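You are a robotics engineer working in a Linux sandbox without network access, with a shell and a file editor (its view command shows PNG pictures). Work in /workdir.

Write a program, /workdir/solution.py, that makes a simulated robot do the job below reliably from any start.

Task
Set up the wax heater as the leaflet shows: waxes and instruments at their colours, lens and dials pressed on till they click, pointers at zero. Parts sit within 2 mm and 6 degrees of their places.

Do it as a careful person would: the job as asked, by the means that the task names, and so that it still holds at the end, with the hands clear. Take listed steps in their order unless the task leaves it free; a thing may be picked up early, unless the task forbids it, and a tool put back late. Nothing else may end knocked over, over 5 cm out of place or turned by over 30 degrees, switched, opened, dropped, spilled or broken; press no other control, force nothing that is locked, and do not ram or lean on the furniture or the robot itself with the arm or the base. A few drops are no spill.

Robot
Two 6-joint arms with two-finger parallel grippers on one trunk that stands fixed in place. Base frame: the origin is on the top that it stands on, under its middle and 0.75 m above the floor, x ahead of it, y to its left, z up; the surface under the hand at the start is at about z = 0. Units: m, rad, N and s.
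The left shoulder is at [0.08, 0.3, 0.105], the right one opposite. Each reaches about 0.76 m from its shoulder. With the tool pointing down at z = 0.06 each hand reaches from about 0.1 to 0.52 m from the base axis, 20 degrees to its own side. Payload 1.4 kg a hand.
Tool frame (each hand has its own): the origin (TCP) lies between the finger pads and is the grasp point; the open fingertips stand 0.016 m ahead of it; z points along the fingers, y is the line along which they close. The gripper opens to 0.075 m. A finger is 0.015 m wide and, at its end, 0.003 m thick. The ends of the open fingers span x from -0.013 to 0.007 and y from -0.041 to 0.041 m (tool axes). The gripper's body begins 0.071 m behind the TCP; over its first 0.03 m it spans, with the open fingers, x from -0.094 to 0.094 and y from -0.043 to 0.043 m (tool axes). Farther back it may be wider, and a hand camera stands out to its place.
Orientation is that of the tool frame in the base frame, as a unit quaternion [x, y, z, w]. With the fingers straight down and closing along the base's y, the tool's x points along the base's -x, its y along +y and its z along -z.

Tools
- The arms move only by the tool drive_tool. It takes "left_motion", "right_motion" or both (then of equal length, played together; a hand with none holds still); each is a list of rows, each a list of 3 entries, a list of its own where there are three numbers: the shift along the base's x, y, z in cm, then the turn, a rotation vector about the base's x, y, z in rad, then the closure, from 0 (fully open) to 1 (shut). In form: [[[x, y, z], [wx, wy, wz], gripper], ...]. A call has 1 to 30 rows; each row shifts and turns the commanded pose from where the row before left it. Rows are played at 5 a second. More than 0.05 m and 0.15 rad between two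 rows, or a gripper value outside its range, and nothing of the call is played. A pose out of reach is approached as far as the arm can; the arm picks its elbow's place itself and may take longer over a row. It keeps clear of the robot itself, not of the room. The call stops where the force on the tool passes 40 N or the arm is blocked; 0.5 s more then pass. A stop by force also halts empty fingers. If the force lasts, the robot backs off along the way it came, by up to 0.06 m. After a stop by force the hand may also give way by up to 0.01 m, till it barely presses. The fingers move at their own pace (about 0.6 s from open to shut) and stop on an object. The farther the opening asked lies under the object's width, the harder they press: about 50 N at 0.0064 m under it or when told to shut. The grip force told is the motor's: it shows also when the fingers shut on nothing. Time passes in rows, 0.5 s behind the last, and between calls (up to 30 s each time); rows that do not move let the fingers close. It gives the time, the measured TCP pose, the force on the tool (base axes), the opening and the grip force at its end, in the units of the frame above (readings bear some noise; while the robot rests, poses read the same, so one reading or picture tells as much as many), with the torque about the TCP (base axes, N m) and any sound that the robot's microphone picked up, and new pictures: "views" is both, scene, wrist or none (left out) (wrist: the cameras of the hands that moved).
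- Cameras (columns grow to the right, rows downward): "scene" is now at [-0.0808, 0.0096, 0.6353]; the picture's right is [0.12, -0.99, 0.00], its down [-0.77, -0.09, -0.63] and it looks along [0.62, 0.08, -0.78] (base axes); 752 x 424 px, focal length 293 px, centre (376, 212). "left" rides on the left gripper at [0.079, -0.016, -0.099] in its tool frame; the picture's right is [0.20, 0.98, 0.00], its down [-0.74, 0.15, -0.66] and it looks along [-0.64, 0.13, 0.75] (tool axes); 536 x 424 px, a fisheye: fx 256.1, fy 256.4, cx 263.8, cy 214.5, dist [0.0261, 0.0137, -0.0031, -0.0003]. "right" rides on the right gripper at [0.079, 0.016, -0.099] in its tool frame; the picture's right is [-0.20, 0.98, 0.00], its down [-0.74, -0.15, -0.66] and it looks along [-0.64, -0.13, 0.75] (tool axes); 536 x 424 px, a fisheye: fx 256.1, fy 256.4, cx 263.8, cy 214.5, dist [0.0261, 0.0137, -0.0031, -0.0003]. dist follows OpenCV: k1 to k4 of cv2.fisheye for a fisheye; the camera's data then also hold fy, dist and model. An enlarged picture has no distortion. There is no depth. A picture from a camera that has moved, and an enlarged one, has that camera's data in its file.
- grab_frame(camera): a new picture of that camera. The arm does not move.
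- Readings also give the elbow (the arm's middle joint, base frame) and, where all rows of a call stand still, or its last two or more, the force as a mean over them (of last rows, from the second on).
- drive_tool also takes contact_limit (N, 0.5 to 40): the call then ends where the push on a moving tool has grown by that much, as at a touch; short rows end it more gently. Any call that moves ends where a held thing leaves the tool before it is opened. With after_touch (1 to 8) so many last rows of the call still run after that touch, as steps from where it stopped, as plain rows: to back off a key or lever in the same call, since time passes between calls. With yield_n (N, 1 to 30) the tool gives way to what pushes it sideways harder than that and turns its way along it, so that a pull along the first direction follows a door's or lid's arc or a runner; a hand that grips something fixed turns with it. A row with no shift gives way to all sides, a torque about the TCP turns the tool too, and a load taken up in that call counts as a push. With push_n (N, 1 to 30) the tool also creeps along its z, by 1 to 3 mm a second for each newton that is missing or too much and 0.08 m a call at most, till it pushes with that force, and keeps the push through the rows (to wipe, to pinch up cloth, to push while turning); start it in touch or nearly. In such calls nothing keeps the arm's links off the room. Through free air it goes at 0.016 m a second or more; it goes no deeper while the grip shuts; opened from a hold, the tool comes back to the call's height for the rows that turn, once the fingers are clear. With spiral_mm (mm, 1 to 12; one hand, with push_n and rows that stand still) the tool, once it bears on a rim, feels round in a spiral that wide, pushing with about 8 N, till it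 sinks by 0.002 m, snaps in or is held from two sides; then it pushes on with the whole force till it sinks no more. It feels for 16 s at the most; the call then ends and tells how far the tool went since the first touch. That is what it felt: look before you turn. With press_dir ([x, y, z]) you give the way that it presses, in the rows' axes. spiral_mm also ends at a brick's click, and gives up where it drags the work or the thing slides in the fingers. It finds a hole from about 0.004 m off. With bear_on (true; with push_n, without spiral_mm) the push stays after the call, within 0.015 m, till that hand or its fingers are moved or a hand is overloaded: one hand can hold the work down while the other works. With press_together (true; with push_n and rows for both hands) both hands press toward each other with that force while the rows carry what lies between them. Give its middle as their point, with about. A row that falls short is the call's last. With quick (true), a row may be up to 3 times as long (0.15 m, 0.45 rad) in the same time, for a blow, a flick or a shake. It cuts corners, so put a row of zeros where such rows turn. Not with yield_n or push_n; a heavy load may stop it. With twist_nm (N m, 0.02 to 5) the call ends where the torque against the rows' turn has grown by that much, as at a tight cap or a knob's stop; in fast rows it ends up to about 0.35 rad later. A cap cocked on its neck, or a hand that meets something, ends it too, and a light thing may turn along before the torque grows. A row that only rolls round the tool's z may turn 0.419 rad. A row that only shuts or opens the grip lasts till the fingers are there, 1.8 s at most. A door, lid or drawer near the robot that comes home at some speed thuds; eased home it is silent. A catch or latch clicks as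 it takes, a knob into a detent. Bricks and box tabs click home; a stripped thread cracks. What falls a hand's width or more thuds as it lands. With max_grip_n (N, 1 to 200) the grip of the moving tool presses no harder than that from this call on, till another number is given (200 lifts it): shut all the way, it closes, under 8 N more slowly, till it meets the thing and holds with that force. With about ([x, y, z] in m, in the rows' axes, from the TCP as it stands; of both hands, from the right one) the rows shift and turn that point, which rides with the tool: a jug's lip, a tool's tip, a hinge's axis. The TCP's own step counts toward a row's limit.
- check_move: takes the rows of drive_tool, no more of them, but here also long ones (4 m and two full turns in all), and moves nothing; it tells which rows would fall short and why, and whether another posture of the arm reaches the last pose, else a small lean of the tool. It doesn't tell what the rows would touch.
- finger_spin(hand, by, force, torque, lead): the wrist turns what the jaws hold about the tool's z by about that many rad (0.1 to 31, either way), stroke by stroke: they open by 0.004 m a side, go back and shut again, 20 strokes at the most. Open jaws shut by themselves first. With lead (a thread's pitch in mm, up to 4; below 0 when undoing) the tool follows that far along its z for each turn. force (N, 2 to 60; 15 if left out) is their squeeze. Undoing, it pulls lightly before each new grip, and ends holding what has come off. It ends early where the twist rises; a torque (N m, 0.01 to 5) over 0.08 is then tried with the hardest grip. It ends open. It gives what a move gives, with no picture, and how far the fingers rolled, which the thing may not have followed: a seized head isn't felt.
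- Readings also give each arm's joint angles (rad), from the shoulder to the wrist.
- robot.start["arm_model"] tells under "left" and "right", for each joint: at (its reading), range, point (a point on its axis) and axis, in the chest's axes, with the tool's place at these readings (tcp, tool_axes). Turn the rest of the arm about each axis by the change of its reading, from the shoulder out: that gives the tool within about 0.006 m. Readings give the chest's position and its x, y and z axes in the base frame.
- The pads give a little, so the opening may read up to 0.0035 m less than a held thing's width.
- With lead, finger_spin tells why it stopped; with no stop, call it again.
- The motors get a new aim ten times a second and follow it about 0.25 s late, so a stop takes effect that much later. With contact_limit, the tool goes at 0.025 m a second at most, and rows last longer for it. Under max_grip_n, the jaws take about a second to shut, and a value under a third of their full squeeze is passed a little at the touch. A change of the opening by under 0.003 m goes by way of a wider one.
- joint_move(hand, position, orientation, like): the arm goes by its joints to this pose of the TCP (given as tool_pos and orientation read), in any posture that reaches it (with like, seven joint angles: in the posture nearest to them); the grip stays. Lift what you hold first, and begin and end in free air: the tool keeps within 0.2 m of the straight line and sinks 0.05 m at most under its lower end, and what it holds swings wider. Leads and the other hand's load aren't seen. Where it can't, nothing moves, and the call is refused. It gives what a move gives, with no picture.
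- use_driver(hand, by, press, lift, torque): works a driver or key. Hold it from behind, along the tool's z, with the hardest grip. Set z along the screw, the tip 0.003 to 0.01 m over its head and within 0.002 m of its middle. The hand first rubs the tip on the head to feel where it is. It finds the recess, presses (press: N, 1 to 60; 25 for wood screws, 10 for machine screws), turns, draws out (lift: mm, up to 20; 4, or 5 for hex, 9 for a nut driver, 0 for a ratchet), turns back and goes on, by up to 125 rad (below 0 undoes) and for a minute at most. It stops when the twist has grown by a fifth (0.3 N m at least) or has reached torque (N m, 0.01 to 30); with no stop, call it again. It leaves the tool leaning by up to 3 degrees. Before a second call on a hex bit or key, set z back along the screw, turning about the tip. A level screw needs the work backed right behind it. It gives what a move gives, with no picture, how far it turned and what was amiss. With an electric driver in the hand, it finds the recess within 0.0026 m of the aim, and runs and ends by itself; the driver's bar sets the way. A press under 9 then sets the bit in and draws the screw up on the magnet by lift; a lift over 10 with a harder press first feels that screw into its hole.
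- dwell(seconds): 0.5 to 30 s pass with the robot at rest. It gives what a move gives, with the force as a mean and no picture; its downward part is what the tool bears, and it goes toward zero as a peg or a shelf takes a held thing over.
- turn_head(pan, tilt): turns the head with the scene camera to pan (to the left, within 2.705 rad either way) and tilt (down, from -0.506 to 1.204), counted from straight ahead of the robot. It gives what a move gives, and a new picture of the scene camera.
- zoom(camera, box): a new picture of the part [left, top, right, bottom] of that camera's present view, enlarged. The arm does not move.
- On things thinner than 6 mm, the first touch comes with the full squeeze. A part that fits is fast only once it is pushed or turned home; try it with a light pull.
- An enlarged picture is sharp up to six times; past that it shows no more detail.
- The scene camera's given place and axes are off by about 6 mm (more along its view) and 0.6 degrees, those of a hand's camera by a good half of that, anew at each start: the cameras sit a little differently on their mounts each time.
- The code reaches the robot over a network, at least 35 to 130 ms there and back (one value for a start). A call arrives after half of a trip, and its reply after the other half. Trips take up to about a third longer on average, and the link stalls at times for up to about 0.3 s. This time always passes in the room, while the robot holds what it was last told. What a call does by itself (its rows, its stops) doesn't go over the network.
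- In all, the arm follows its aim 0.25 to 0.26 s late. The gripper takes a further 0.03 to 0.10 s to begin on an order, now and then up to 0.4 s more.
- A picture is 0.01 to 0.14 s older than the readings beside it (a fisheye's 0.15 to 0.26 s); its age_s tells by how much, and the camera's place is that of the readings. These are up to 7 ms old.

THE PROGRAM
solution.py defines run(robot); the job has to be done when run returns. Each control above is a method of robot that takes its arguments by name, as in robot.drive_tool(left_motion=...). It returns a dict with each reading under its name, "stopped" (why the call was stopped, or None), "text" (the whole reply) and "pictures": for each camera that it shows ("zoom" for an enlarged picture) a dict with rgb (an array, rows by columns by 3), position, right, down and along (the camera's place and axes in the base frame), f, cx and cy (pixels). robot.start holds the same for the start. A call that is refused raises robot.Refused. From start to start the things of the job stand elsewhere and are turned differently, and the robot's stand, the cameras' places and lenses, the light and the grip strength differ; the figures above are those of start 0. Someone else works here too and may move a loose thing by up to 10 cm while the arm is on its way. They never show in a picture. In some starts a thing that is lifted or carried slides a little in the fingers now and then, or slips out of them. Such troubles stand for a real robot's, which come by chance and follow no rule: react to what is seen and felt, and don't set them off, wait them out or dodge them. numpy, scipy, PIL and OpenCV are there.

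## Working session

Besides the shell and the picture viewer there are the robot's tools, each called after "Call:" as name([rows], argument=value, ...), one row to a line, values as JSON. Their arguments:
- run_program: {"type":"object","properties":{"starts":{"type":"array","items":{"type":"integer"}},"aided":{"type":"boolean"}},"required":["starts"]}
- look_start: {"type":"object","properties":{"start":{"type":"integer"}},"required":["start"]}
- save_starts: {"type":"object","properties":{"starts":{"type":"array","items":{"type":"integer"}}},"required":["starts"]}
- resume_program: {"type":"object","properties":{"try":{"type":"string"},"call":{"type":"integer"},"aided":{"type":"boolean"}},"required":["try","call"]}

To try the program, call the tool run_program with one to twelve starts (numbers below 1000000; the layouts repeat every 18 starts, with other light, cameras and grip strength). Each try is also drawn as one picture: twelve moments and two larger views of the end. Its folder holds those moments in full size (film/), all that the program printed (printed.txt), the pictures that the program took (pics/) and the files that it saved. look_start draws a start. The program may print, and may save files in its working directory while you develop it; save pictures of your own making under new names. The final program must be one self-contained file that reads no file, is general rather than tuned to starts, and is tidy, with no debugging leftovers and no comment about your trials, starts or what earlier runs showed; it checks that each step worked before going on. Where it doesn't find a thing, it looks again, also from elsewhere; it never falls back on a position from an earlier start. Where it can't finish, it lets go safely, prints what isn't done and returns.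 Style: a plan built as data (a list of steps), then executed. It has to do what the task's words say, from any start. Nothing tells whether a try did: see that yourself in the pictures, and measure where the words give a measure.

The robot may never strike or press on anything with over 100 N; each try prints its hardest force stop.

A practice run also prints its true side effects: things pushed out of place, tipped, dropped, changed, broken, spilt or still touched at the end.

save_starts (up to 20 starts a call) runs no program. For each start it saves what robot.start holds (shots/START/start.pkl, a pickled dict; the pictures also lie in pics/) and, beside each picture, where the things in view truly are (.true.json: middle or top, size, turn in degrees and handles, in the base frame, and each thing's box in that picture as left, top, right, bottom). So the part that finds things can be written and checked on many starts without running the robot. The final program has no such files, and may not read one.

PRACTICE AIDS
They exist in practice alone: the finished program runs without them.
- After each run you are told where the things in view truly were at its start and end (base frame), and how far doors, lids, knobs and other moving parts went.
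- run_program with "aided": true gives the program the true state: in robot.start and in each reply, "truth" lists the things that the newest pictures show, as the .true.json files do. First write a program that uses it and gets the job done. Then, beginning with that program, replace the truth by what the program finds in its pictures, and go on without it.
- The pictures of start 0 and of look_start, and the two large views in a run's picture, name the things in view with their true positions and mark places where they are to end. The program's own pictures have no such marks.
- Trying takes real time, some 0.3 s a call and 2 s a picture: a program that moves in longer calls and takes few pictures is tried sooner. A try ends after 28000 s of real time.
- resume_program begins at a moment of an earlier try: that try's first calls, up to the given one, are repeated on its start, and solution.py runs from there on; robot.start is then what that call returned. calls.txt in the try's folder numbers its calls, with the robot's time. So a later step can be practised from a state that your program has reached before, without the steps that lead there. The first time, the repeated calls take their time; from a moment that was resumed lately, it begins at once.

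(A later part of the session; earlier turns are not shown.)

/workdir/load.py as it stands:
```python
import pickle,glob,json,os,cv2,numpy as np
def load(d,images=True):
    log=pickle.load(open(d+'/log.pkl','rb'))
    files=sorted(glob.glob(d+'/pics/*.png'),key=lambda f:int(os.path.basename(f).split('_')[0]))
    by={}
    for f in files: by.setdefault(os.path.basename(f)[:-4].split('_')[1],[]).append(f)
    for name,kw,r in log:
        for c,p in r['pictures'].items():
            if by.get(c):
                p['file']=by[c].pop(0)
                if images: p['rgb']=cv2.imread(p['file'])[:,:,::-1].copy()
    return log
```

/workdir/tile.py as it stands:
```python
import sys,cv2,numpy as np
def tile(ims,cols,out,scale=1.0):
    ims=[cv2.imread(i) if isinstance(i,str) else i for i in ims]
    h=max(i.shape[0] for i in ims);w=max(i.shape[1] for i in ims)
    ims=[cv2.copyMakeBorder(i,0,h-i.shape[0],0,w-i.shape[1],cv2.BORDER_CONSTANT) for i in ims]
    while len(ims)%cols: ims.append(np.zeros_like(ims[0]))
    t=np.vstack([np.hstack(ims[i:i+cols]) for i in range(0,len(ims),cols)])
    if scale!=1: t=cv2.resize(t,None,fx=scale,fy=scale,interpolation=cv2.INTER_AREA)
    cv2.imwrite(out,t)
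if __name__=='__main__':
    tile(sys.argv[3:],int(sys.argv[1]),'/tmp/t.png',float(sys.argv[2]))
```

```bash
cd /workdir; cat src/motion.py; grep -n -i "lens" runs/024_start99/out.txt | cut -c1-250 | head -30; ls runs/024_start99 runs/024_start99/film; sed -n 428,445p runs/024_start99/calls.txt | cut -c1-250
```

```text
# ---------------------------------------------------------------- moving
class Trouble(Exception):
    """Something went otherwise than planned."""


SHAKE = np.outer([20, -17, 14, -11, 9, -7, 5, 0], [1, 1, -1, 1, 1, 1]) / 1000
GRIP_FORCE, FIRM_GRIP_FORCE = 22, 45


class Mover:
    """Moves one arm at a time; the other waits, drawn back. held: the move whose part is in the hand."""

    def __init__(self, robot):
        self.link = Link(robot)
        self.arms = [Arm(self.link, hand) for hand in SIDE]
        self.room = Room()
        self.busy, self.held = None, None

    @staticmethod
    def parked(arm):
        return ik(arm.hand, polar(arm.hand, 0.2, 0, 0.5, np.pi / 2))

    @staticmethod
    def check(stopped):
        if stopped:
            raise Trouble(stopped)

    def use(self, arm):
        if self.busy not in (None, arm):
            self.park()
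        self.busy = arm

    def way(self, arm, goal):
        """A path through free air to these motor angles that the robot lets the arm take, or None."""
        self.use(arm)
        balls = hand_balls(arm.hand, arm.reading('grip_width'))
        if self.held:
            balls = np.vstack([balls, np.pad(self.held.hold @ self.held.part.kind.hull[::3], ((0, 0), (0, 1)))])
        for least in (0, 4, 5, 6):
            path = route(arm, goal, balls, self.room.solids(), least)
            if not self.is_near(arm, tools_along(arm, [arm.motors()] + path)) or arm.reaches(path):
                return path
        return None

    def travel(self, arm, goal):
        path = self.way(arm, goal)
        self.check(arm.follow(path, rest=2) if path else 'no way there')

    def hover(self, arm, tool, height):
        """Takes the tool to that height above a pose, or as near to it as the arm reaches."""
        goals = arm.solve(stack([raised(tool, height * share) for share in (1, 0.8, 0.6)]))
        if joint_margin(goals).max() < 0:
            raise Trouble('out of reach')
        self.travel(arm, goals[np.argmax(joint_margin(goals) >= 0)])

    def park(self):
        if self.busy:
            self.travel(self.busy, self.parked(self.busy))
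        self.busy = None

    @staticmethod
    def is_near(arm, tools):
        """Whether the hand comes near the robot itself at any of these poses."""
        return clearance(tools, hand_balls(arm.hand, 0.05), COLUMNS, 0.055, False).min() < 0.055

    def allows(self, arm, tool, spare=0.006):
        """Whether the robot lets the arm come down on a tool pose, and on one by spare nearer to itself."""
        column = min(COLUMNS[:-1], key=lambda solid: solid.distance(tool.p))
        ways = stack([raised(tool, h).moved(unit((column.pose.p - tool.p) * [1, 1, 0]) * spare) for h in (RISE, 0.02, -0.002)])
        if not self.is_near(arm, ways):
            return True
        self.use(arm)
        goals = arm.solve(ways)
        return joint_margin(goals).min() > -0.03 and arm.reaches([vias(arm, arm.motors())[-1], vias(arm, goals[0])[-1], *goals])

    @staticmethod
    def line(arm, tool):
        """Motor angles along the straight way from the present command to a tool pose."""
        start = arm.tool(arm.command)
        d = tool.minus(start)
        n = 1 + int(np.linalg.norm(d[:3]) / 0.02)
        path = arm.solve(stack([start.moved(d[:3] * k / n, d[3:] * k / n) for k in range(1, n + 1)]))
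        if joint_margin(path).min() < -0.03:
            raise Trouble('out of reach')
        return list(path)

    def shift(self, arm, way, pace=0.008):
        self.check(arm.follow(self.line(arm, arm.tool(arm.command).moved(way)), pace))

    def settle(self, arm, tool, tolerance=0.001, shake=SHAKE):
        """Goes straight to a tool pose. A fading shake at the end lets the joints slip through their friction."""
        path, trim = self.line(arm, tool), np.zeros(6)
        for _ in range(4):
            stopped = arm.follow(path[:-1] + list(path[-1] + trim + shake), pace=0.02)
            if stopped == 'out of reach':
                shake = shake / 2
            else:
                self.check(stopped)
            miss = tool.minus(arm.tool())[:3]
            say('  settle', miss * 1000)
            if np.linalg.norm(miss[:2]) < 0.004 and miss[2] > -0.003 or arm.rests < 3:
                arm.rest()
            if np.linalg.norm(miss * [1, 1, 0.6]) < tolerance:
                return
            path, trim = path[-1:], trim + np.clip(0.5 * (path[-1] - arm.motors()), -0.005, 0.005) * (arm.rests > 3)
        if np.linalg.norm(miss) > 0.005:
            raise Trouble('the hand is held up')

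    @staticmethod
    def open_to(arm, opening, force=GRIP_FORCE):
        arm.closure = float(np.clip(1 - opening / OPENING, 0, 1))
        arm.follow([arm.motors(arm.command)], max_grip_n=force)

    def withdraw(self, arm, height=RISE):
        """Lifts the hand straight up, as far as it can."""
        for share in (1, 0.8, 0.6, 0.3):
            goal = raised(arm.tool(), height * share)
            if joint_margin(arm.solve(goal)) > 0 and joint_margin(arm.solve(arm.tool(arm.command))) > -0.03:
                return arm.follow(self.line(arm, goal), pace=0.015, rest=2)
        return arm.follow([arm.motors() - [0, 0.12, 0, 0, 0, 0]], pace=0.015)

    def holds(self):
        """Whether the fingers' opening still tells of the part."""
        return self.held is not None and -0.005 < self.held.arm.reading('grip_width') - self.held.width < 0.004
18:[38] sweep [ 100. -400.   10.] lens:0.93(120,-380,1.0)
305:[429] STEP lens on the lamp 733
306:[525]   locate lens 0.889 [-0.3  1.2  2.3] 1 True
308:[555]   locate lens 0.973 [-1.1 -0.   1. ] 0.999 True
309:[745]   locate lens 0.9 [ 0.2 -0.4  1.9] 1 True
310:[838] TROUBLE no way to reach the lens
311:[838] STEP lens on the lamp 789
312:[847] survey [ 357.9 -130.5    0. ] inst:0.98(457,-444,1.0) inst:0.98(459,-374,1.0) inst:0.97(456,-513,1.0) dial:0.93(331,-341,1.0) dial:0.93(271,-497,1.0) stan:0.74(427,-586,1.0) lens:0.65(120,-378,1.0)
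313:[847] STEP lens on the lamp 809
314:[943]   locate lens 0.9 [-1.2 -0.7  2.2] 1 True
315:[1036] TROUBLE no way to reach the lens
316:[1036] STEP lens on the lamp 842
317:[1045] survey [ 357.9 -130.5    0. ] inst:0.98(459,-374,1.0) inst:0.97(457,-444,1.0) inst:0.97(456,-513,1.0) dial:0.93(331,-341,1.0) dial:0.93(271,-497,1.0) stan:0.74(427,-586,1.0) lens:0.65(120,-378,1.0)
318:[1045] STEP lens on the lamp 861
runs/024_start99:
calls.txt
film
film.png
kept.pkl
log.pkl
out.txt
pics
printed.txt
solution.py

runs/024_start99/film:
00_0s.png
01_59s.png
02_82s.png
03_130s.png
04_162s.png
05_234s.png
06_292s.png
07_408s.png
08_505s.png
09_694s.png
10_809s.png
11_885s.png
428 733.3 s zoom
429 733.7 s zoom
430 734.3 s check_move
431 734.4 s check_move
432 734.5 s check_move
433 734.6 s check_move
434 734.7 s check_move
435 734.8 s check_move
436 734.9 s check_move
437 735.0 s check_move
438 735.1 s check_move
439 735.3 s check_move
440 735.4 s check_move
441 735.5 s check_move
442 735.6 s check_move
443 735.7 s check_move
444 735.8 s check_move
445 735.9 s check_move
```

```bash
cd /workdir; sed -n 1,40p runs/024_start99/out.txt | cut -c1-260; sed -n 305,312p runs/024_start99/out.txt | cut -c1-260; grep -n -i -A8 "STEP lens" runs/015_start9/out.txt | cut -c1-200 | head -40; cat src/arm.py
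```

```text
[3] fingers left 0.907 [ 4.   1.  -7.7 -0.3 -0.3 -0.2]
[4] fingers right 0.873 [-3.4  1.   1.7 -0.2 -0.3 -0.2]
[6] fingers left 0.867 [ 3.7  1.1 -7.2 -0.3 -0.3 -0.2]
[7] fingers right 0.864 [-3.7  1.   2.1 -0.2 -0.3 -0.2]
[14] survey [ 357.2 -130.3    0. ] inst:0.98(459,-374,1.0) inst:0.98(457,-444,1.0) inst:0.97(456,-513,1.0) dial:0.94(331,-341,1.0) dial:0.93(271,-497,1.0) plug:0.90(524,158,1.0) stan:0.73(427,-586,1.0) plug:0.87(519,253,0.0) pot:0.85(216,247,0.9) plug:0.82(474
[16]   heater 0.963 1 [-10.4   7.9  -3.3  -7.3  72.4  14.4]
[18]   heater 0.944 0.983 [ 0.2  1.3  1.  -2.2 -5.6  4.1]
[20]   heater 0.901 1 [-0.3  1.8  0.3 -1.9  8.1 -6. ]
[22]   heater 0.92 1 [ 1.5 -0.4 -1.1  4.   0.2  4.9]
[24]   heater 0.87 0.972 [ 0.2  0.9 -1.2 -0.3  6.   0.2]
[24] calibrated left [ 10.5  15.4  -0.4 -39.6  35.9 -23.3] [ -7.1  -2.6  -0.9   2.1 -24.3  -0.1] [ 0.2  0.1 -2.1] [ 0.  -0.1]
[27]   heater 0.818 0.978 [ 3.1  1.4  1.2  0.8 -2.5 40.6]
[29]   heater 0.79 0.939 [-0.3 -0.5 -0.1  2.6  6.8 -2.4]
[31]   heater 0.854 0.983 [-0.2 -0.3 -1.2  0.8  6.1 -0.3]
[33]   heater 0.905 0.972 [-0.5  2.3  0.  -1.6 -3.   4.8]
[35]   heater 0.812 0.994 [-0.5 -0.4 -1.  -0.5  1.8 -0.4]
[35] calibrated right [-0.8  6.6  9.  -8.5 -1.3 40. ] [  0.9  -1.7   1.3  -2.8 -10.4  -0. ] [ 0.1  0.1 -0.7] [ 0.  -0.1]
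[38] sweep [ 100. -400.   10.] lens:0.93(120,-380,1.0)
[38] STEP pot in the red well 82.1
[38]  move left 3.13 last [433.8 133.7   7.8] 36 [19, 19]
[43]   mat 0.99 [ 1.5 -0.   0.   0.  -0.  -2.2]
[43]   locate pot 0.885 [1.4 0.2 2. ] 1 True
[45]   settle [ 1.   0.1 -0.8]
[46]   settle [0.4 1.  0.5]
[47]   settle [ 1.5 -1.9  0.2]
[48]   settle [ 0.5 -0.5 -0.8]
[49]   gripped 34.8 17.9
[52]   hold 0.931 [ 0.5 -0.1  4.   0.1 13.6  0. ] 34.8
[53]   heater 0.891 0.531 [ 1.4  0.2  0.2 -0.9  7.6 -3.3]
[54]   settle [ 0.6 -1.   1.9]
[55]   heater 0.876 0.593 [-0.7 -0.4  0.3  0.1  4.1 -0.7]
[56]   settle [ 0.6 -1.   0.4]
[57]   settle [ 0.5 -0.5 -0.2]
[58]   settle [-0.4 -0.7 -0.6]
[59]   settle [0.6 2.1 0.4]
[59]   down [-0.6 -2.1 24.6 -1.3  0.6 -0.3] [0.7, -2.0, 0.2] 
[60]   down [ 0.4 -0.6 16.2  1.4 -5.  -0. ] [1.4, -1.2, 0.3] 
[61]   down [ 0.6 -0.6  1.   3.  -4.8  2.2] [-1.3, -0.5, 2.8] 
[65]   heater 0.872 0.636 [1.  1.4 0.3 2.2 3.  3.1]
[66]   seated pot in the red well 0.849 0.816 0.748 [-0.5 -0.1 -0. ]
[429] STEP lens on the lamp 733
[525]   locate lens 0.889 [-0.3  1.2  2.3] 1 True
[551]  move right 8.32 last [ 120.1 -378.2    0. ] 16 [29, 29]
[555]   locate lens 0.973 [-1.1 -0.   1. ] 0.999 True
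[745]   locate lens 0.9 [ 0.2 -0.4  1.9] 1 True
[838] TROUBLE no way to reach the lens
[838] STEP lens on the lamp 789
[847] survey [ 357.9 -130.5    0. ] inst:0.98(457,-444,1.0) inst:0.98(459,-374,1.0) inst:0.97(456,-513,1.0) dial:0.93(331,-341,1.0) dial:0.93(271,-497,1.0) stan:0.74(427,-586,1.0) lens:0.65(120,-378,1.0)
285:[388] STEP lens on the lamp 609
286-[522]   locate lens 0.881 [4.4 3.1 4.7] 1 True
287-[539]  move right 7.88 last [ 121.5 -380.     0. ] 16 [19, 19]
288-[543]   locate lens 0.875 [-2.6  0.1  5.2] 0.999 True
289-[546]   settle [ 0.3  0.4 -0.6]
290-[547]   gripped 14.8 44.1
291-[551]   hold 0.729 [ 1.3 -0.1 -3.4  3.4  0.2  1.2] 14.8
292-[552]   heater 0.887 0.878 [0.  2.7 1.8 0.4 2.9 1.3]
293-[553]   settle [-0.1 -0.5  0.8]
--
313:[575] STEP lens on the lamp 691
314-[575]  move right 2.47 last [ 307.  -100.4   53.4] 16 [0, 0]
315-[579]   locate lens 0.856 [-0.1 -0.3 -8.3] 1 True
316-[581]   locate lens 0.842 [0.1 0.6 0.2] 1 True
317-[583]   settle [-0.4  0.3 -0. ]
318-[584]   gripped 14.8 44.8
319-[587]   hold 0.921 [ -0.3  -0.   -0.4 -23.2   0.9  -0.1] 14.8
320-[588]   heater 0.9 0.678 [-0.7  0.3  0.6 -0.1  5.4 -1.4]
321-[589]   settle [-0.2 -0.1  0.7]


# ---------------------------------------------------------------- the arms
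OPENING, TIP = 0.075, 0.016
STIFFNESS = np.array([80, 80, 80, 10, 10, 10])


def jacobian(hand, q, point):
    shoulder, elbow, wrist, centre, _, R = chain(hand, q)
    s = SIDE[hand]
    turned = rot(-s * Z * q[0])
    roll = turned @ rot(Y * (q[1] + q[2] + q[3] - np.pi))[:, 0]
    axes = np.array([-s * Z, *[turned[:, 1]] * 3, s * roll, -s * R[:, 2]])
    return np.vstack([np.cross(axes, point - np.array([foot(hand), shoulder, elbow, wrist, centre, centre])).T, axes.T])


def fused(given, sightings):
    """The pose that agrees best with several sightings of it, and its information matrix."""
    info = sum(weight for _, weight in sightings)
    step = np.linalg.solve(info, sum(weight @ pose.minus(given) for pose, weight in sightings))
    return given.moved(step[:3], step[3:]), info


class Arm:
    """One arm. Its joints' zeros, the stand of its foot and its camera's seat are estimated from what the camera sees."""

    def __init__(self, link, hand):
        self.link, self.hand = link, hand
        self.zero, self.base, self.datum, self.sightings = np.zeros(6), Pose(Z * 0), np.zeros(3), []
        self.closure, self.cast = 0.0, np.zeros(2)
        self.command, self.rests = self.read(), 2
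        self.lens = View(link.last['pictures'][hand])
        self.given_mount = self.mount = self.read().inv @ Pose(self.lens.p, self.lens.R)
        self.mount_prior = (self.given_mount, spread(0.004, 0.005))

    def reading(self, name):
        return self.link.last[f'{self.hand}_{name}']

    def read(self):
        return Pose(self.reading('tool_pos'), Rotation.from_quat(self.reading('orientation')).as_matrix())

    def motors(self, read=None):
        q = ik(self.hand, read or self.read())
        return np.delete(self.reading('joint angles'), 2) if np.isnan(q).any() else q

    def tool_at(self, motors):
        """Where the tool truly is at these motor angles."""
        return self.base @ fk(self.hand, motors + self.zero)

    def tool(self, read=None):
        return self.tool_at(self.motors(read))

    def solve(self, pose):
        """The motor angles that truly put the tool at pose."""
        return ik(self.hand, self.base.inv @ pose) - self.zero

    def rows(self, path, pace):
        """Rows from the present command along a path of motor angles; pace is the longest step."""
        poses, q = [], self.motors(self.command)
        for goal in path:
            probe = [fk(self.hand, q + (goal - q) * t) for t in np.linspace(0, 1, 7)]
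            steps = np.array([b.minus(a) for a, b in zip(probe, probe[1:])])
            need = np.maximum(np.linalg.norm(steps[:, :3], axis=1) / pace, np.linalg.norm(steps[:, 3:], axis=1) / 0.13)
            n = max(1, int(np.ceil(need.max() * 6)))
            poses += [fk(self.hand, q + (goal - q) * k / n) for k in range(1, n + 1)]
            q = goal
        steps = [b.minus(a) for a, b in zip([self.command] + poses, poses)]
        return [[(d[:3] * 100).tolist(), d[3:].tolist(), self.closure] for d in steps], poses[-1]

    def follow(self, path, pace=0.04, rest=0, **options):
        """Drives along a path of motor angles; tells why it was stopped, if it was."""
        return self.link.drive({self: path}, pace, rest, **options)

    def rest(self):
        """Takes in that the arm stands free where it was told to: after a stop, its command is known only roughly."""
        self.rests = min(self.rests + 1, 6)
        self.command = self.command.moved(*np.split(self.read().minus(self.command) / self.rests, 2))

    def pushing(self, motors, point, force):
        """The command under which the arm, held at these motor angles, pushes with that force at that point."""
        return motors + jacobian(self.hand, motors + self.zero, point)[:3].T @ force / STIFFNESS

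    def reaches(self, path):
        """Whether the robot's guard against hitting itself lets the arm follow a path of motor angles."""
        path = [self.motors(self.command), *path]
        counts = [np.abs(b - a).max() for a, b in zip(path, path[1:])]
        counts = [1 + int(count / max(0.12, sum(counts) / (30 - len(path)))) for count in counts]
        poses = [self.command] + [fk(self.hand, q) for a, b, n in zip(path, path[1:], counts) for q in np.linspace(a, b, n + 1)[1:]]
        rows = [[(d[:3] * 100).tolist(), d[3:].tolist(), self.closure] for d in (b.minus(a) for a, b in zip(poses, poses[1:]))]
        return 'fall short' not in self.link.call('check_move', **{self.hand + '_motion': rows})['text']

    def picture(self, point, radius):
        """A view of the hand's camera at its true place, enlarged around a ball, with the fingers masked."""
        view = self.link.zoom(self.hand, self.lens, (self.tool() @ self.mount).inv @ point, radius)
        view.read = Pose(view.p, view.R) @ self.given_mount.inv
        self.place(view)
        view.mask, view.cast = view.blank(), self.cast
        for finger in Fingers(self.reading('grip_width')).both:
            view.paint(view.mask, view.tool @ finger.rings.reshape(-1, 3), 2 + 0.006 * view.f[0])
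        return view

    def place(self, view):
        view.tool = self.tool(view.read)
        eye = view.tool @ self.mount
        view.p, view.R = eye.p, eye.R

    def find_fingers(self):
        """Learns from a picture of the fingers where the camera sits on the hand."""
        view, origin = self.picture(self.tool() @ (Z * 0.005), 0.05), Pose(Z * 0)
        view.p, view.R, view.mask = self.mount.p, self.mount.R, None
        fit = Fit(view, Fingers(self.reading('grip_width'))).near([origin], 0.012, spread(0.005, 0.002))
        if fit.score > 0.45:
            self.mount_prior = fused(self.mount, [self.mount_prior, fit.sighting(origin, spread(0.0003, 1.0))])
            self.mount = self.mount_prior[0]
        say('fingers', self.hand, fit.score, self.mount.minus(self.given_mount) * 1000)
        return fit.score > 0.45

    def learn(self, fit, known, doubt, is_datum=False):
        """Takes in that the fitted thing is at known, to within doubt; gives where it now appears to be.
        All datum sightings are of one thing, whose place on the table is estimated along with the arm."""
        view = fit.view
        eye, info = fit.sighting(known, doubt)
        seen = Pose(view.p, view.R).inv @ fit.pose
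        datum = np.array([[*X, 0, 0, 0], [*Y, 0, 0, 0], [*np.cross(Z, eye.p - known.p), *Z]]).T * is_datum
        self.sightings.append((self.motors(view.read), eye, info - info @ np.linalg.solve(info + spread(0.0007, 0.003), info), datum))
        keep('sighting', self.hand, self.sightings[-1], self.mount_prior)
        self.adjust()
        self.place(view)
        return Pose(view.p, view.R) @ seen

    def slopes(self, motors, point):
        """How a point of the hand shifts and turns with the joints' zeros and the foot's stand."""
        lever = np.eye(6)
        lever[:3, 3:] = np.cross(np.eye(3), point - self.base @ foot(self.hand)).T
        return np.hstack([jacobian(self.hand, motors + self.zero, self.base.inv @ point), lever])

    def adjust(self):
        """Finds the zeros, the stand, the camera's seat and the datum that agree best with all sightings,
        and with the fingertips lying within some millimetres of their reading in the middle of the arm's field."""
        (seat, seat_info), nominal = self.mount_prior, Pose(foot(self.hand))
        middle = Pose(nominal.p + [0.337, 0, 0.12], tool_axes(0, 0))
        for turn in range(4):
            stand, tip = self.base @ nominal, self.tool(middle).p
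            H = np.diag(1 / np.array([0.05] * 6 + [0.011, 0.004, 0.005, 0.007, 0.018, 0.005] + [1] * 6 + [0.0015, 0.0015, 0.005]) ** 2)
            H[12:18, 12:18] = seat_info
            g = -H @ np.concatenate([self.zero, stand.minus(nominal), self.mount.minus(seat), self.datum])
            J = self.slopes(self.motors(middle), tip)[:3]
            H[:12, :12] += J.T @ J / 0.002 ** 2
            g[:12] += J.T @ (middle.p - tip) / 0.002 ** 2
            for q, eye, weight, datum in self.sightings:
                tool = self.tool_at(q)
                camera = tool @ self.mount
                J = np.hstack([self.slopes(q, camera.p), np.kron(np.eye(2), tool.R), -datum])
                miss = eye.minus(camera) + datum @ self.datum
                weight = weight / (1 + (miss @ weight @ miss / 20 if turn else 0))
                H += J.T @ weight @ J
                g += J.T @ weight @ miss
            d = np.linalg.solve(H, g)
            self.zero, self.base = self.zero + d[:6], stand.moved(d[6:9], d[9:12]) @ nominal.inv
            self.mount, self.datum = self.mount.moved(d[12:15], d[15:18]), self.datum + d[18:]


class Link:
    """The robot's controls, with the newest readings and the sounds heard."""

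    def __init__(self, robot):
        self.robot, self.last, self.heard = robot, robot.start, ''

    def call(self, name, **arguments):
        reply = getattr(self.robot, name)(**arguments)
        if 'left_tool_pos' in reply:
            self.last = reply
        self.heard += str(reply.get('heard', ''))
        return reply

    def drive(self, paths, pace=0.04, rest=0, **options):
        rows, ends = {}, {}
        for arm, path in paths.items():
            rows[arm], ends[arm] = arm.rows(path, pace)
        n = max(len(r) for r in rows.values()) + rest
        for arm in rows:
            rows[arm] += [[[0, 0, 0], [0, 0, 0], arm.closure]] * (n - len(rows[arm]))
        for i in range(0, n, 30):
            reply = self.call('drive_tool', **{arm.hand + '_motion': r[i:i + 30] for arm, r in rows.items()}, **options)
            stopped = reply['stopped'] or ('out of reach' if 'out of reach' in reply['text'] else None)
            if stopped:
                for arm in rows:
                    arm.command, arm.rests = arm.read(), 0
                return stopped
        for arm in rows:
            arm.command = ends[arm]
        return None

    def zoom(self, camera, whole, local, radius):
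        """An enlarged view around a ball given in the camera's own axes."""
        half = np.tan(np.arcsin(min(0.85, radius / np.linalg.norm(local))))
        across = unit(np.cross(Y, local))
        ring = unit(local) + half * np.array([across, -across, np.cross(unit(local), across), np.cross(across, unit(local))])
        px = whole.pixels(ring) + 0.5
        size = whole.rgb.shape[1::-1]
        low, high = np.clip(px.min(0), 0, np.subtract(size, 20)), np.clip(px.max(0), 20, size)
        box = [float(v) for v in (*low, *np.maximum(high, low + 20))]
        return View(self.call('zoom', camera=camera, box=box)['pictures']['zoom'])
```

```bash
cd /workdir; cat lib.py | head -60; python3 - <<'E'
import pickle
L=pickle.load(open('runs/024_start99/log.pkl','rb'))
print(type(L),len(L))
print(L[430] if not isinstance(L,dict) else L.keys())
E
```

```text
import sys,os
sys.path.insert(0,'/workdir')
from load import load
from tile import tile
for f in 'kin cam fit turned shapes parts survey space arm plan motion sight job'.split():
    if os.path.exists(f'/workdir/src/{f}.py'): exec(compile(open(f'/workdir/src/{f}.py').read(),f'/workdir/src/{f}.py','exec'))
np.set_printoptions(precision=4,suppress=True,linewidth=170)
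def draw(fit,pose=None,scale=1,im=None,col=(0,255,0),rad=6):
    if im is None: im=cv2.resize(fit.view.rgb[:,:,::-1],None,fx=scale,fy=scale,interpolation=cv2.INTER_CUBIC).copy()
    P,u,n,t=fit.lay(pose or fit.pose,2000)
    for a in u: cv2.circle(im,tuple(np.round(((a+.5)*scale-.5)*8).astype(int)),rad,col,-1,cv2.LINE_AA,3)
    return im
def pano(d):
    log=load(d if '/' in str(d) else f'/workdir/runs/008_start{d}')
    return stitch([View(r['pictures']['zoom']) for a,k,r in log if a=='zoom' and k['camera']=='scene'][:6],900),log
def say(*a): pass
def keep(*a): pass
def kept(d):
    import pickle
    def un(x):
        if isinstance(x,tuple): return Pose(x[1],x[2]) if len(x)==3 and isinstance(x[0],str) and x[0]=='Pose' else tuple(un(y) for y in x)
        return x
    return [un(k) for k in pickle.load(open(d+'/kept.pkl','rb'))]
def undump(f):
    import pickle
    class U(pickle.Unpickler):
        def find_class(s,mod,name): return globals()[name] if mod=='sol' else super().find_class(mod,name)
        def persistent_load(s,pid): return list(STOCK)[pid[1]] if pid[0]=='kind' else None
    v,*a=U(open(f,'rb')).load()
    v.rgb=cv2.imread(v.rgb)[:,:,::-1].copy() if isinstance(v.rgb,str) else cv2.imdecode(v.rgb,1)
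    return (v,*a)
<class 'list'> 1101
('check_move', {'right_motion': [[[-0.05063232623234715, 0.013743363090101823, 3.216831032345721], [0.02151798052299484, -0.11939890142264015, 0.00012006691938347454], 0.7066666666666667], [[-0.4104860226767093, -0.04607829399898844, 3.24344623397759], [0.021450333309508032, -0.11941072529337093, 0.00031311621906962616], 0.7066666666666667], [[-0.7767724893232575, -0.1067746430119143, 3.2281099119027794], [0.02135998096729151, -0.1194263013944677, 0.0004989993309483156], 0.7066666666666667], [[-1.1446704731063184, -0.16754126861360796, 3.1697135236395226], [0.02124794399605163, -0.1194454481235494, 0.0006749840267406338], 0.7066666666666667], [[0.4739094193456528, -3.1037873756720873, -0.1950084823494347], [-0.04423338963722708, -0.004801051813067851, -0.031081601775963922], 0.7066666666666667], [[0.1227975243351831, -3.134940435819422, -0.19574243597811902], [-0.04449273755012694, 0.0001978954421556472, -0.03108160177596411], 0.7066666666666667], [[-0.23049076488702025, -3.1263954387928616, -0.1947909123565683], [-0.04418893199818844, 0.00519433789524617, -0.031081601775963957], 0.7066666666666667], [[-0.5814464197253177, -3.0779497807455423, -0.19216210475881956], [-0.04332581830895518, 0.01012503457623267, -0.03108160177596401], 0.7066666666666667], [[-0.9255237101745639, -2.9899204867828546, -0.18787864902966578], [-0.04191432108476507, 0.01492757667251212, -0.031081601775963977], 0.7066666666666667], [[-1.2582021197521331, -2.8631534698590255, -0.18197742867447353], [-0.03997230592787523, 0.019541177449653942, -0.031081601775963922], 0.7066666666666667], [[-1.5750505574023799, -2.69902492324654, -0.1745092572667195], [-0.0375243533119672, 0.023907441641237145, -0.03108160177596419], 0.7066666666666667], [[-1.87179275957155, -2.499434320009369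, -0.16553844090817782], [-0.034601447462182536, 0.027971104569400367, -0.03108160177596394], 0.7066666666666667], [[-2.1443726629691073, -2.2667886698142015, -0.15514222450904724], [-0.031240584181596802, 0.0316807316409055, -0.03108160177596416], 0.7066666666666667], [[-2.389018447747832, -2.003977883164987, -0.14341012665604058], [-0.027484302587952123, 0.03498936936505707, -0.031081601775963922], 0.7066666666666667], [[-2.602303906387124, -1.7143413094756588, -0.13044316879568252], [-0.02338014668754808, 0.0378551396534109, -0.03108160177596397], 0.7066666666666667], [[-2.7812057885881396, -1.4016257411985977, -0.11635300537004845], [-0.018980063601259003, 0.040241769879102884, -0.0310816017759639], 0.7066666666666667], [[-0.7244443840354248, 1.6660667579664779, -2.609175479540202], [0.06479258687165851, 0.02892311720023342, -0.001259242575743665], 0.7066666666666667], [[-0.7820783116829516, 1.8084773149874833, -2.5875049630111695], [0.06476149535708198, 0.02899997006102924, -0.0010780396739037072], 0.7066666666666667], [[-0.8374456780887302, 1.9452863082097538, -2.5527811518677113], [0.06473529679598454, 0.02906472838484978, -0.00089141831655458], 0.7066666666666667], [[-0.8902086982676277, 2.075658791809004, -2.5052795521087274], [0.06471412286787902, 0.029117066682658038, -0.0007003165021269275], 0.7066666666666667], [[-0.9400399557460942, 2.198785449125201, -2.4453456101829474], [0.06469807999740698, 0.029156721891093945, -0.0005056947487763696], 0.7066666666666667], [[-0.9866243126266452, 2.3138873140126135, -2.3733928963174664], [0.06468724881943112, 0.029183494694689796, -0.00030853126661559176], 0.7066666666666667], [[-1.0296607637406863, 2.420220353985619, -2.2899009027627732], [0.0646816837737431, 0.02919725052766861, -0.00010981704102538286], 0.7066666666666667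], [[0.0013728023330716876, -0.06970653259492643, -1.506494564355737], [-3.4590332012280305e-06, 2.9790574154587956e-05, -3.56320951941108e-07], 0.7066666666666667], [[-0.03823696397099313, 0.028619547260350098, -1.4955574016046107], [-3.3838488173690875e-06, 2.986695325104974e-05, -3.580256159181877e-07], 0.7066666666666667], [[-0.0268410709874628, -0.031360844182337644, -2.2035484519341395], [-4.891829624377043e-06, 4.3950509767620786e-05, -5.265133713878396e-07], 0.7066666666666667]]}, {'stopped': None, 'text': "right hand would fall short: row 23, 24, 25, 26 (row 23: the arm would meet the robot's body; short by 0.005 m and 0.017 rad; no clear posture reaches the last pose from here)", 'right hand would fall short': "row 23, 24, 25, 26 (row 23: the arm would meet the robot's body; short by 0.005 m and 0.017 rad; no clear posture reaches the last pose from here)", 'pictures': {}})
```

```bash
cd /workdir; python3 - <<'E'
import pickle,re,collections
L=pickle.load(open('runs/024_start99/log.pkl','rb'))
for i in list(range(429,436))+list(range(519,562))+list(range(640,660)):
    a,k,r=L[i]
    n=len(list(k.values())[0]) if a=='check_move' else ''
    print(i,a,list(k)[0],n,r['text'][11:190] if a=='check_move' else '')
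E
cat src/space.py
```

```text
429 zoom camera  
430 check_move right_motion 26 would fall short: row 23, 24, 25, 26 (row 23: the arm would meet the robot's body; short by 0.005 m and 0.017 rad; no clear posture reaches the last pose from here)
431 check_move right_motion 25 would fall short: row 22, 23, 24, 25 (row 22: the arm would meet the robot's body; short by 0.004 m and 0.017 rad; no clear posture reaches the last pose from here)
432 check_move right_motion 25 would fall short: row 24, 25 (row 24: the arm would meet the robot's body; short by 0.013 m and 0.0 rad; another posture of the arm reaches the last pose)
433 check_move right_motion 27 would fall short: row 24, 25, 26, 27 (row 24: the arm would meet the robot's body; short by 0.007 m and 0.017 rad; no clear posture reaches the last pose from here)
434 check_move right_motion 25 would fall short: row 22, 23, 24, 25 (row 22: the arm would meet the robot's body; short by 0.006 m and 0.017 rad; no clear posture reaches the last pose from here)
435 check_move right_motion 25 would fall short: row 24, 25 (row 24: the arm would meet the robot's body; short by 0.012 m and 0.0 rad; another posture of the arm reaches the last pose)
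519 check_move right_motion 25 would fall short: row 23, 24, 25 (row 23: the arm would meet the robot's body; short by 0.015 m and 0.0 rad; no clear posture reaches the last pose from here)
520 check_move right_motion 26 would fall short: row 23, 24, 25, 26 (row 23: the arm would meet the robot's body; short by 0.02 m and 0.07 rad; no clear posture reaches the last pose from here)
521 check_move right_motion 26 would fall short: row 23, 24, 25, 26 (row 23: the arm would meet the robot's body; short by 0.009 m and 0.017 rad; no clear posture reaches the last pose from here)
522 check_move right_motion 27 would fall short: row 25, 26, 27 (row 25: the arm would meet the robot's body; short by 0.014 m and 0.0 rad; no clear posture reaches the last pose from here)
523 check_move right_motion 25 s in reach
524 drive_tool right_motion  
525 zoom camera  
526 check_move right_motion 26 would fall short: row 24, 25, 26 (row 24: the arm would meet the robot's body; short by 0.004 m and 0.017 rad; no clear posture reaches the last pose from here)
527 check_move right_motion 27 would fall short: row 24, 25, 26, 27 (row 24: the arm would meet the robot's body; short by 0.004 m and 0.017 rad; no clear posture reaches the last pose from here)
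528 check_move right_motion 26 would fall short: row 24, 25, 26 (row 24: the arm would meet the robot's body; short by 0.008 m and 0.017 rad; no clear posture reaches the last pose from here)
529 check_move right_motion 20 would fall short: row 18, 19, 20 (row 18: the arm would meet the robot's body; short by 0.016 m and 0.0 rad; another posture of the arm reaches the last pose)
530 check_move right_motion 26 would fall short: row 25, 26 (row 25: the arm would meet the robot's body; short by 0.029 m and 0.0 rad; no clear posture reaches the last pose from here)
531 check_move right_motion 26 would fall short: row 24, 25, 26 (row 24: the arm would meet the robot's body; short by 0.007 m and 0.017 rad; no clear posture reaches the last pose from here)
532 check_move right_motion 20 would fall short: row 18, 19, 20 (row 18: the arm would meet the robot's body; short by 0.014 m and 0.0 rad; another posture of the arm reaches the last pose)
533 check_move right_motion 27 would fall short: row 24, 25, 26, 27 (row 24: the arm would meet the robot's body; short by 0.003 m and 0.017 rad; no clear posture reaches the last pose from here)
534 check_move right_motion 26 would fall short: row 25, 26 (row 25: the arm would meet the robot's body; short by 0.029 m and 0.0 rad; no clear posture reaches the last pose from here)
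535 check_move right_motion 26 would fall short: row 24, 25, 26 (row 24: the arm would meet the robot's body; short by 0.005 m and 0.017 rad; no clear posture reaches the last pose from here)
536 check_move right_motion 20 would fall short: row 18, 19, 20 (row 18: the arm would meet the robot's body; short by 0.011 m and 0.0 rad; another posture of the arm reaches the last pose)
537 check_move right_motion 26 would fall short: row 23, 24, 25, 26 (row 23: the arm would meet the robot's body; short by 0.018 m and 0.07 rad; no clear posture reaches the last pose from here)
538 check_move right_motion 23 s in reach
539 check_move right_motion 26 would fall short: row 24, 25, 26 (row 24: the arm would meet the robot's body; short by 0.004 m and 0.017 rad; no clear posture reaches the last pose from here)
540 check_move right_motion 27 would fall short: row 24, 25, 26, 27 (row 24: the arm would meet the robot's body; short by 0.004 m and 0.017 rad; no clear posture reaches the last pose from here)
541 check_move right_motion 26 would fall short: row 24, 25, 26 (row 24: the arm would meet the robot's body; short by 0.008 m and 0.017 rad; no clear posture reaches the last pose from here)
542 check_move right_motion 20 would fall short: row 18, 19, 20 (row 18: the arm would meet the robot's body; short by 0.016 m and 0.0 rad; another posture of the arm reaches the last pose)
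543 check_move right_motion 26 would fall short: row 25, 26 (row 25: the arm would meet the robot's body; short by 0.029 m and 0.0 rad; no clear posture reaches the last pose from here)
544 check_move right_motion 26 would fall short: row 24, 25, 26 (row 24: the arm would meet the robot's body; short by 0.007 m and 0.017 rad; no clear posture reaches the last pose from here)
545 check_move right_motion 20 would fall short: row 18, 19, 20 (row 18: the arm would meet the robot's body; short by 0.014 m and 0.0 rad; another posture of the arm reaches the last pose)
546 check_move right_motion 27 would fall short: row 24, 25, 26, 27 (row 24: the arm would meet the robot's body; short by 0.003 m and 0.017 rad; no clear posture reaches the last pose from here)
547 check_move right_motion 26 would fall short: row 25, 26 (row 25: the arm would meet the robot's body; short by 0.029 m and 0.0 rad; no clear posture reaches the last pose from here)
548 check_move right_motion 26 would fall short: row 24, 25, 26 (row 24: the arm would meet the robot's body; short by 0.005 m and 0.017 rad; no clear posture reaches the last pose from here)
549 check_move right_motion 20 would fall short: row 18, 19, 20 (row 18: the arm would meet the robot's body; short by 0.011 m and 0.0 rad; another posture of the arm reaches the last pose)
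550 check_move right_motion 26 would fall short: row 23, 24, 25, 26 (row 23: the arm would meet the robot's body; short by 0.018 m and 0.07 rad; no clear posture reaches the last pose from here)
551 check_move right_motion 23 s in reach
552 check_move right_motion 8 s in reach
553 drive_tool right_motion  
554 drive_tool right_motion  
555 zoom camera  
556 check_move right_motion 18 would fall short: row 16, 17, 18 (row 16: the arm would meet the robot's body; short by 0.01 m and 0.0 rad; another posture of the arm reaches the last pose)
557 check_move right_motion 26 would fall short: row 24, 25, 26 (row 24: the arm would meet the robot's body; short by 0.018 m and 0.0 rad; no clear posture reaches the last pose from here)
558 check_move right_motion 26 would fall short: row 23, 24, 25, 26 (row 23: the arm would meet the robot's body; short by 0.004 m and 0.017 rad; no clear posture reaches the last pose from here)
559 check_move right_motion 27 would fall short: row 24, 25, 26, 27 (row 24: the arm would meet the robot's body; short by 0.015 m and 0.035 rad; no clear posture reaches the last pose from here)
560 check_move right_motion 20 would fall short: row 17, 18, 19, 20 (row 17: the arm would meet the robot's body; short by 0.014 m and 0.035 rad; no clear posture reaches the last pose from here; it does with t
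561 check_move right_motion 27 would fall short: row 24, 25, 26, 27 (row 24: the arm would meet the robot's body; short by 0.008 m and 0.017 rad; no clear posture reaches the last pose from here)
640 check_move right_motion 19 would fall short: row 19 (row 19: the arm would meet the robot's body; short by 0.025 m and 0.0 rad; no clear posture reaches the last pose from here; it does with the tool turned
641 check_move right_motion 27 would fall short: row 24, 25, 26, 27 (row 24: the arm would meet the robot's body; short by 0.015 m and 0.07 rad; no clear posture reaches the last pose from here)
642 check_move right_motion 20 would fall short: row 19, 20 (row 19: the arm would meet the robot's body; short by 0.005 m and 0.0 rad; no clear posture reaches the last pose from here; it does with the tool tu
643 check_move right_motion 25 would fall short: row 22, 23, 24, 25 (row 22: the arm would meet the robot's body; short by 0.009 m and 0.035 rad; no clear posture reaches the last pose from here; it does with t
644 check_move right_motion 22 would fall short: row 20, 21, 22 (row 20: the arm would meet the robot's body; short by 0.015 m and 0.0 rad; no clear posture reaches the last pose from here; it does with the too
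645 check_move right_motion 20 would fall short: row 17, 18, 19, 20 (row 17: the arm would meet the robot's body; short by 0.014 m and 0.035 rad; no clear posture reaches the last pose from here; it does with t
646 check_move right_motion 23 would fall short: row 20, 21, 22, 23 (row 20: the arm would meet the robot's body; short by 0.004 m and 0.017 rad; no clear posture reaches the last pose from here; it does with t
647 check_move right_motion 26 would fall short: row 24, 25, 26 (row 24: the arm would meet the robot's body; short by 0.018 m and 0.0 rad; no clear posture reaches the last pose from here)
648 check_move right_motion 27 would fall short: row 24, 25, 26, 27 (row 24: the arm would meet the robot's body; short by 0.005 m and 0.017 rad; no clear posture reaches the last pose from here)
649 check_move right_motion 27 would fall short: row 25, 26, 27 (row 25: the arm would meet the robot's body; short by 0.015 m and 0.0 rad; no clear posture reaches the last pose from here)
650 check_move right_motion 26 would fall short: row 24, 25, 26 (row 24: the arm would meet the robot's body; short by 0.018 m and 0.0 rad; no clear posture reaches the last pose from here)
651 check_move right_motion 26 would fall short: row 23, 24, 25, 26 (row 23: the arm would meet the robot's body; short by 0.004 m and 0.017 rad; no clear posture reaches the last pose from here)
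652 check_move right_motion 27 would fall short: row 24, 25, 26, 27 (row 24: the arm would meet the robot's body; short by 0.015 m and 0.035 rad; no clear posture reaches the last pose from here)
653 check_move right_motion 20 would fall short: row 17, 18, 19, 20 (row 17: the arm would meet the robot's body; short by 0.014 m and 0.035 rad; no clear posture reaches the last pose from here; it does with t
654 check_move right_motion 27 would fall short: row 24, 25, 26, 27 (row 24: the arm would meet the robot's body; short by 0.008 m and 0.017 rad; no clear posture reaches the last pose from here)
655 check_move right_motion 26 would fall short: row 23, 24, 25, 26 (row 23: the arm would meet the robot's body; short by 0.013 m and 0.035 rad; no clear posture reaches the last pose from here)
656 check_move right_motion 20 would fall short: row 17, 18, 19, 20 (row 17: the arm would meet the robot's body; short by 0.014 m and 0.035 rad; no clear posture reaches the last pose from here; it does with t
657 check_move right_motion 26 would fall short: row 24, 25, 26 (row 24: the arm would meet the robot's body; short by 0.018 m and 0.0 rad; no clear posture reaches the last pose from here)
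658 check_move right_motion 26 would fall short: row 23, 24, 25, 26 (row 23: the arm would meet the robot's body; short by 0.012 m and 0.035 rad; no clear posture reaches the last pose from here)
659 check_move right_motion 26 would fall short: row 23, 24, 25, 26 (row 23: the arm would meet the robot's body; short by 0.011 m and 0.035 rad; no clear posture reaches the last pose from here)


# ---------------------------------------------------------------- free space
def beam(a, b, half):
    along = unit(b - a)
    across = unit(np.cross(along, Z + 1e-3 * X))
    return Solid(Pose((a + b) / 2, np.column_stack([along, across, np.cross(along, across)])), (np.linalg.norm(b - a) / 2 + half, half, half))


def bones(hand, q):
    """An arm's bulk, without its base."""
    shoulder, elbow, wrist, centre, tcp, R = chain(hand, q)
    tool = Pose(tcp, R)
    return [beam(shoulder, elbow, 0.034), beam(elbow, wrist, 0.04), beam(wrist, centre, 0.036), Solid(Pose(elbow), (0.055,) * 3),
            Solid(tool @ Pose((-0.04, 0, -0.06)), (0.06, 0.05, 0.08)), beam(tool @ (0, 0, -0.125), tool @ (0.095, -0.019 * SIDE[hand], -0.114), 0.022)]


BASES = [Solid(Pose(foot(hand) + Z * 0.06), (0.052, 0.052, 0.085), True) for hand in SIDE]
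BASES += [Solid(Pose((0.015, 0, 0)), (0.052, 0.052, 0.05), True)]
POST = beam(np.array([0.015, 0, 0.05]), np.array([-0.2, 0, 0.6]), 0.02)
COLUMNS = [Solid(Pose(foot(hand)), (0.052, 0.052, 0.28), True) for hand in SIDE] + [BASES[-1], POST]
BASE_PLATES = [Solid(Pose(foot(hand)), (0.036, 0.1, 0.003)) for hand in SIDE]

FINGER = np.array([(x, y, z, r) for z, x0, x1, n, y, r in (
    (14.7, -4.7, 5.2, 3, 1.3, 1.3), (10, -8.3, 5, 4, 1.9, 1.9), (4, -13, 4.5, 4, 2.6, 2.5), (-3, -19, 4, 5, 3.4, 3), (-11, -26, 4, 5, 4.2, 3.6),
    (-20, -35, 3, 5, 6, 5.5), (-30, -44, 1, 5, 8.3, 7.5), (-41, -53, 0, 4, 11.3, 10), (-56, -86, -2, 6, 14, 13)) for x in np.linspace(x0, x1, n)]) / 1000
BODY = np.array([(x, y, -79, 19) for x in (-86, -58, -31, -3) for y in (-28, 0, 28)] + [(-44, 0, -110, 34), (-44, 0, -140, 36), (-44, 0, -180, 50)]
                + [(x, -0.2 * x, -120, 15) for x in (10, 35, 60)] + [(95, -19, -114, 22)]) / 1000


def hand_balls(hand, opening):
    """The gripper as balls in the tool's axes: rows of middle and radius."""
    finger = FINGER + [0, opening / 2, 0, 0]
    return np.vstack([finger, finger * [1, -1, 1, 1], BODY * [1, SIDE[hand], 1, 1]])


def clearance(tools, balls, solids, most=0.03, table=True):
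    """How far the balls stay from the solids and the table, at each of these tool poses."""
    points = tools @ balls[:, :3]
    least = np.minimum((points[..., 2] - balls[:, 3]).min(-1) + (not table), most)
    middle = balls[:, :3].mean(0)
    reach = (np.linalg.norm(balls[:, :3] - middle, axis=1) + balls[:, 3]).max() + most
    middles, low = (tools @ middle[None])[:, 0], (points[..., 2] - balls[:, 3]).min(0, initial=1.0)
    for solid in solids:
        rows = np.flatnonzero((solid.distance(middles) < reach) & (least > -0.003))
        used = np.flatnonzero(low < solid.corners()[:, 2].max() + most)
        if len(rows) and len(used):
            least[rows] = np.minimum(least[rows], (solid.distance(points[rows[:, None], used]) - balls[used, 3]).min(-1))
    return least


TRIM = [Solid(Pose((0, FRAME_Y, DECK)), (0.0586, 0.0157, 0.005)), Solid(Pose(STUB), (0.0045, 0.0045, 0.006), True)]
TRIM += [Solid(Pose(p), (0.003, 0.003, 0.009), True) for p in SHAFTS]


class Room:
    """What stands on the table. done: the steps whose parts sit on the heater; ghosts: finds that proved false."""

    def __init__(self):
        self.heater, self.eye = None, None
        self.mats, self.sides, self.leaflet, self.holders = [], [], [], []
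        self.loose, self.done, self.ghosts = [], [], []

    def level(self, point):
        """The height of what lies under a point."""
        under = [s for s in self.mats + BASE_PLATES + [heater_body(self.heater)] if s.distance(point * [1, 1, 0] + Z * 0.001) < 0]
        return max([s.pose.p[2] + s.half[2] for s in under], default=0.0)

    def fitted(self, heater, without=None):
        """The solids of the parts that sit on a heater at that pose."""
        return [s for step in self.done if step is not without for s in step.kind.solids(heater @ step.seat)]

    def is_under_lid(self, step):
        return step.kind is not LID and any(lid.kind is LID and np.allclose(step.seat.p[:2], lid.seat.p[:2]) for lid in self.done)

    def on_show(self):
        """The steps done whose parts lie open to knocks: a wax is safe in its pot, and a pot under its lid."""
        return [step for step in self.done if step.kind not in PLUGS and not self.is_under_lid(step)]

    def heater_shape(self):
        return HeaterShape(self.fitted(Pose(Z * 0)))

    def unfitted(self):
        return {kind: n - sum(step.kind is kind for step in self.done) for kind, n in STOCK.items()}

    def doubts(self, part):
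        """Whether a find may well be false: a weak one, above all if it seems overturned or its kind was found falsely before."""
        is_odd = part.pose.up[2] < 0.5 and part.kind not in PLUGS or any(ghost.kind is part.kind for ghost in self.ghosts)
        return not part.is_checked and part.score < (0.66 if is_odd else 0.58)

    def missing(self):
        return {kind: n - sum(part.kind is kind for part in self.loose) for kind, n in self.unfitted().items()}

    def lacks(self, kinds):
        return any(self.missing()[kind] > 0 for kind in kinds)

    def solids(self, without=None):
        heater = [heater_body(self.heater)] + [Solid(self.heater @ s.pose, s.half, s.is_round) for s in TRIM] + self.fitted(self.heater)
        parts = [s for part in self.loose if part is not without for s in part.solids()]
        return BASES + BASE_PLATES + [POST] + self.mats + self.sides + self.leaflet + self.holders + heater + parts
```

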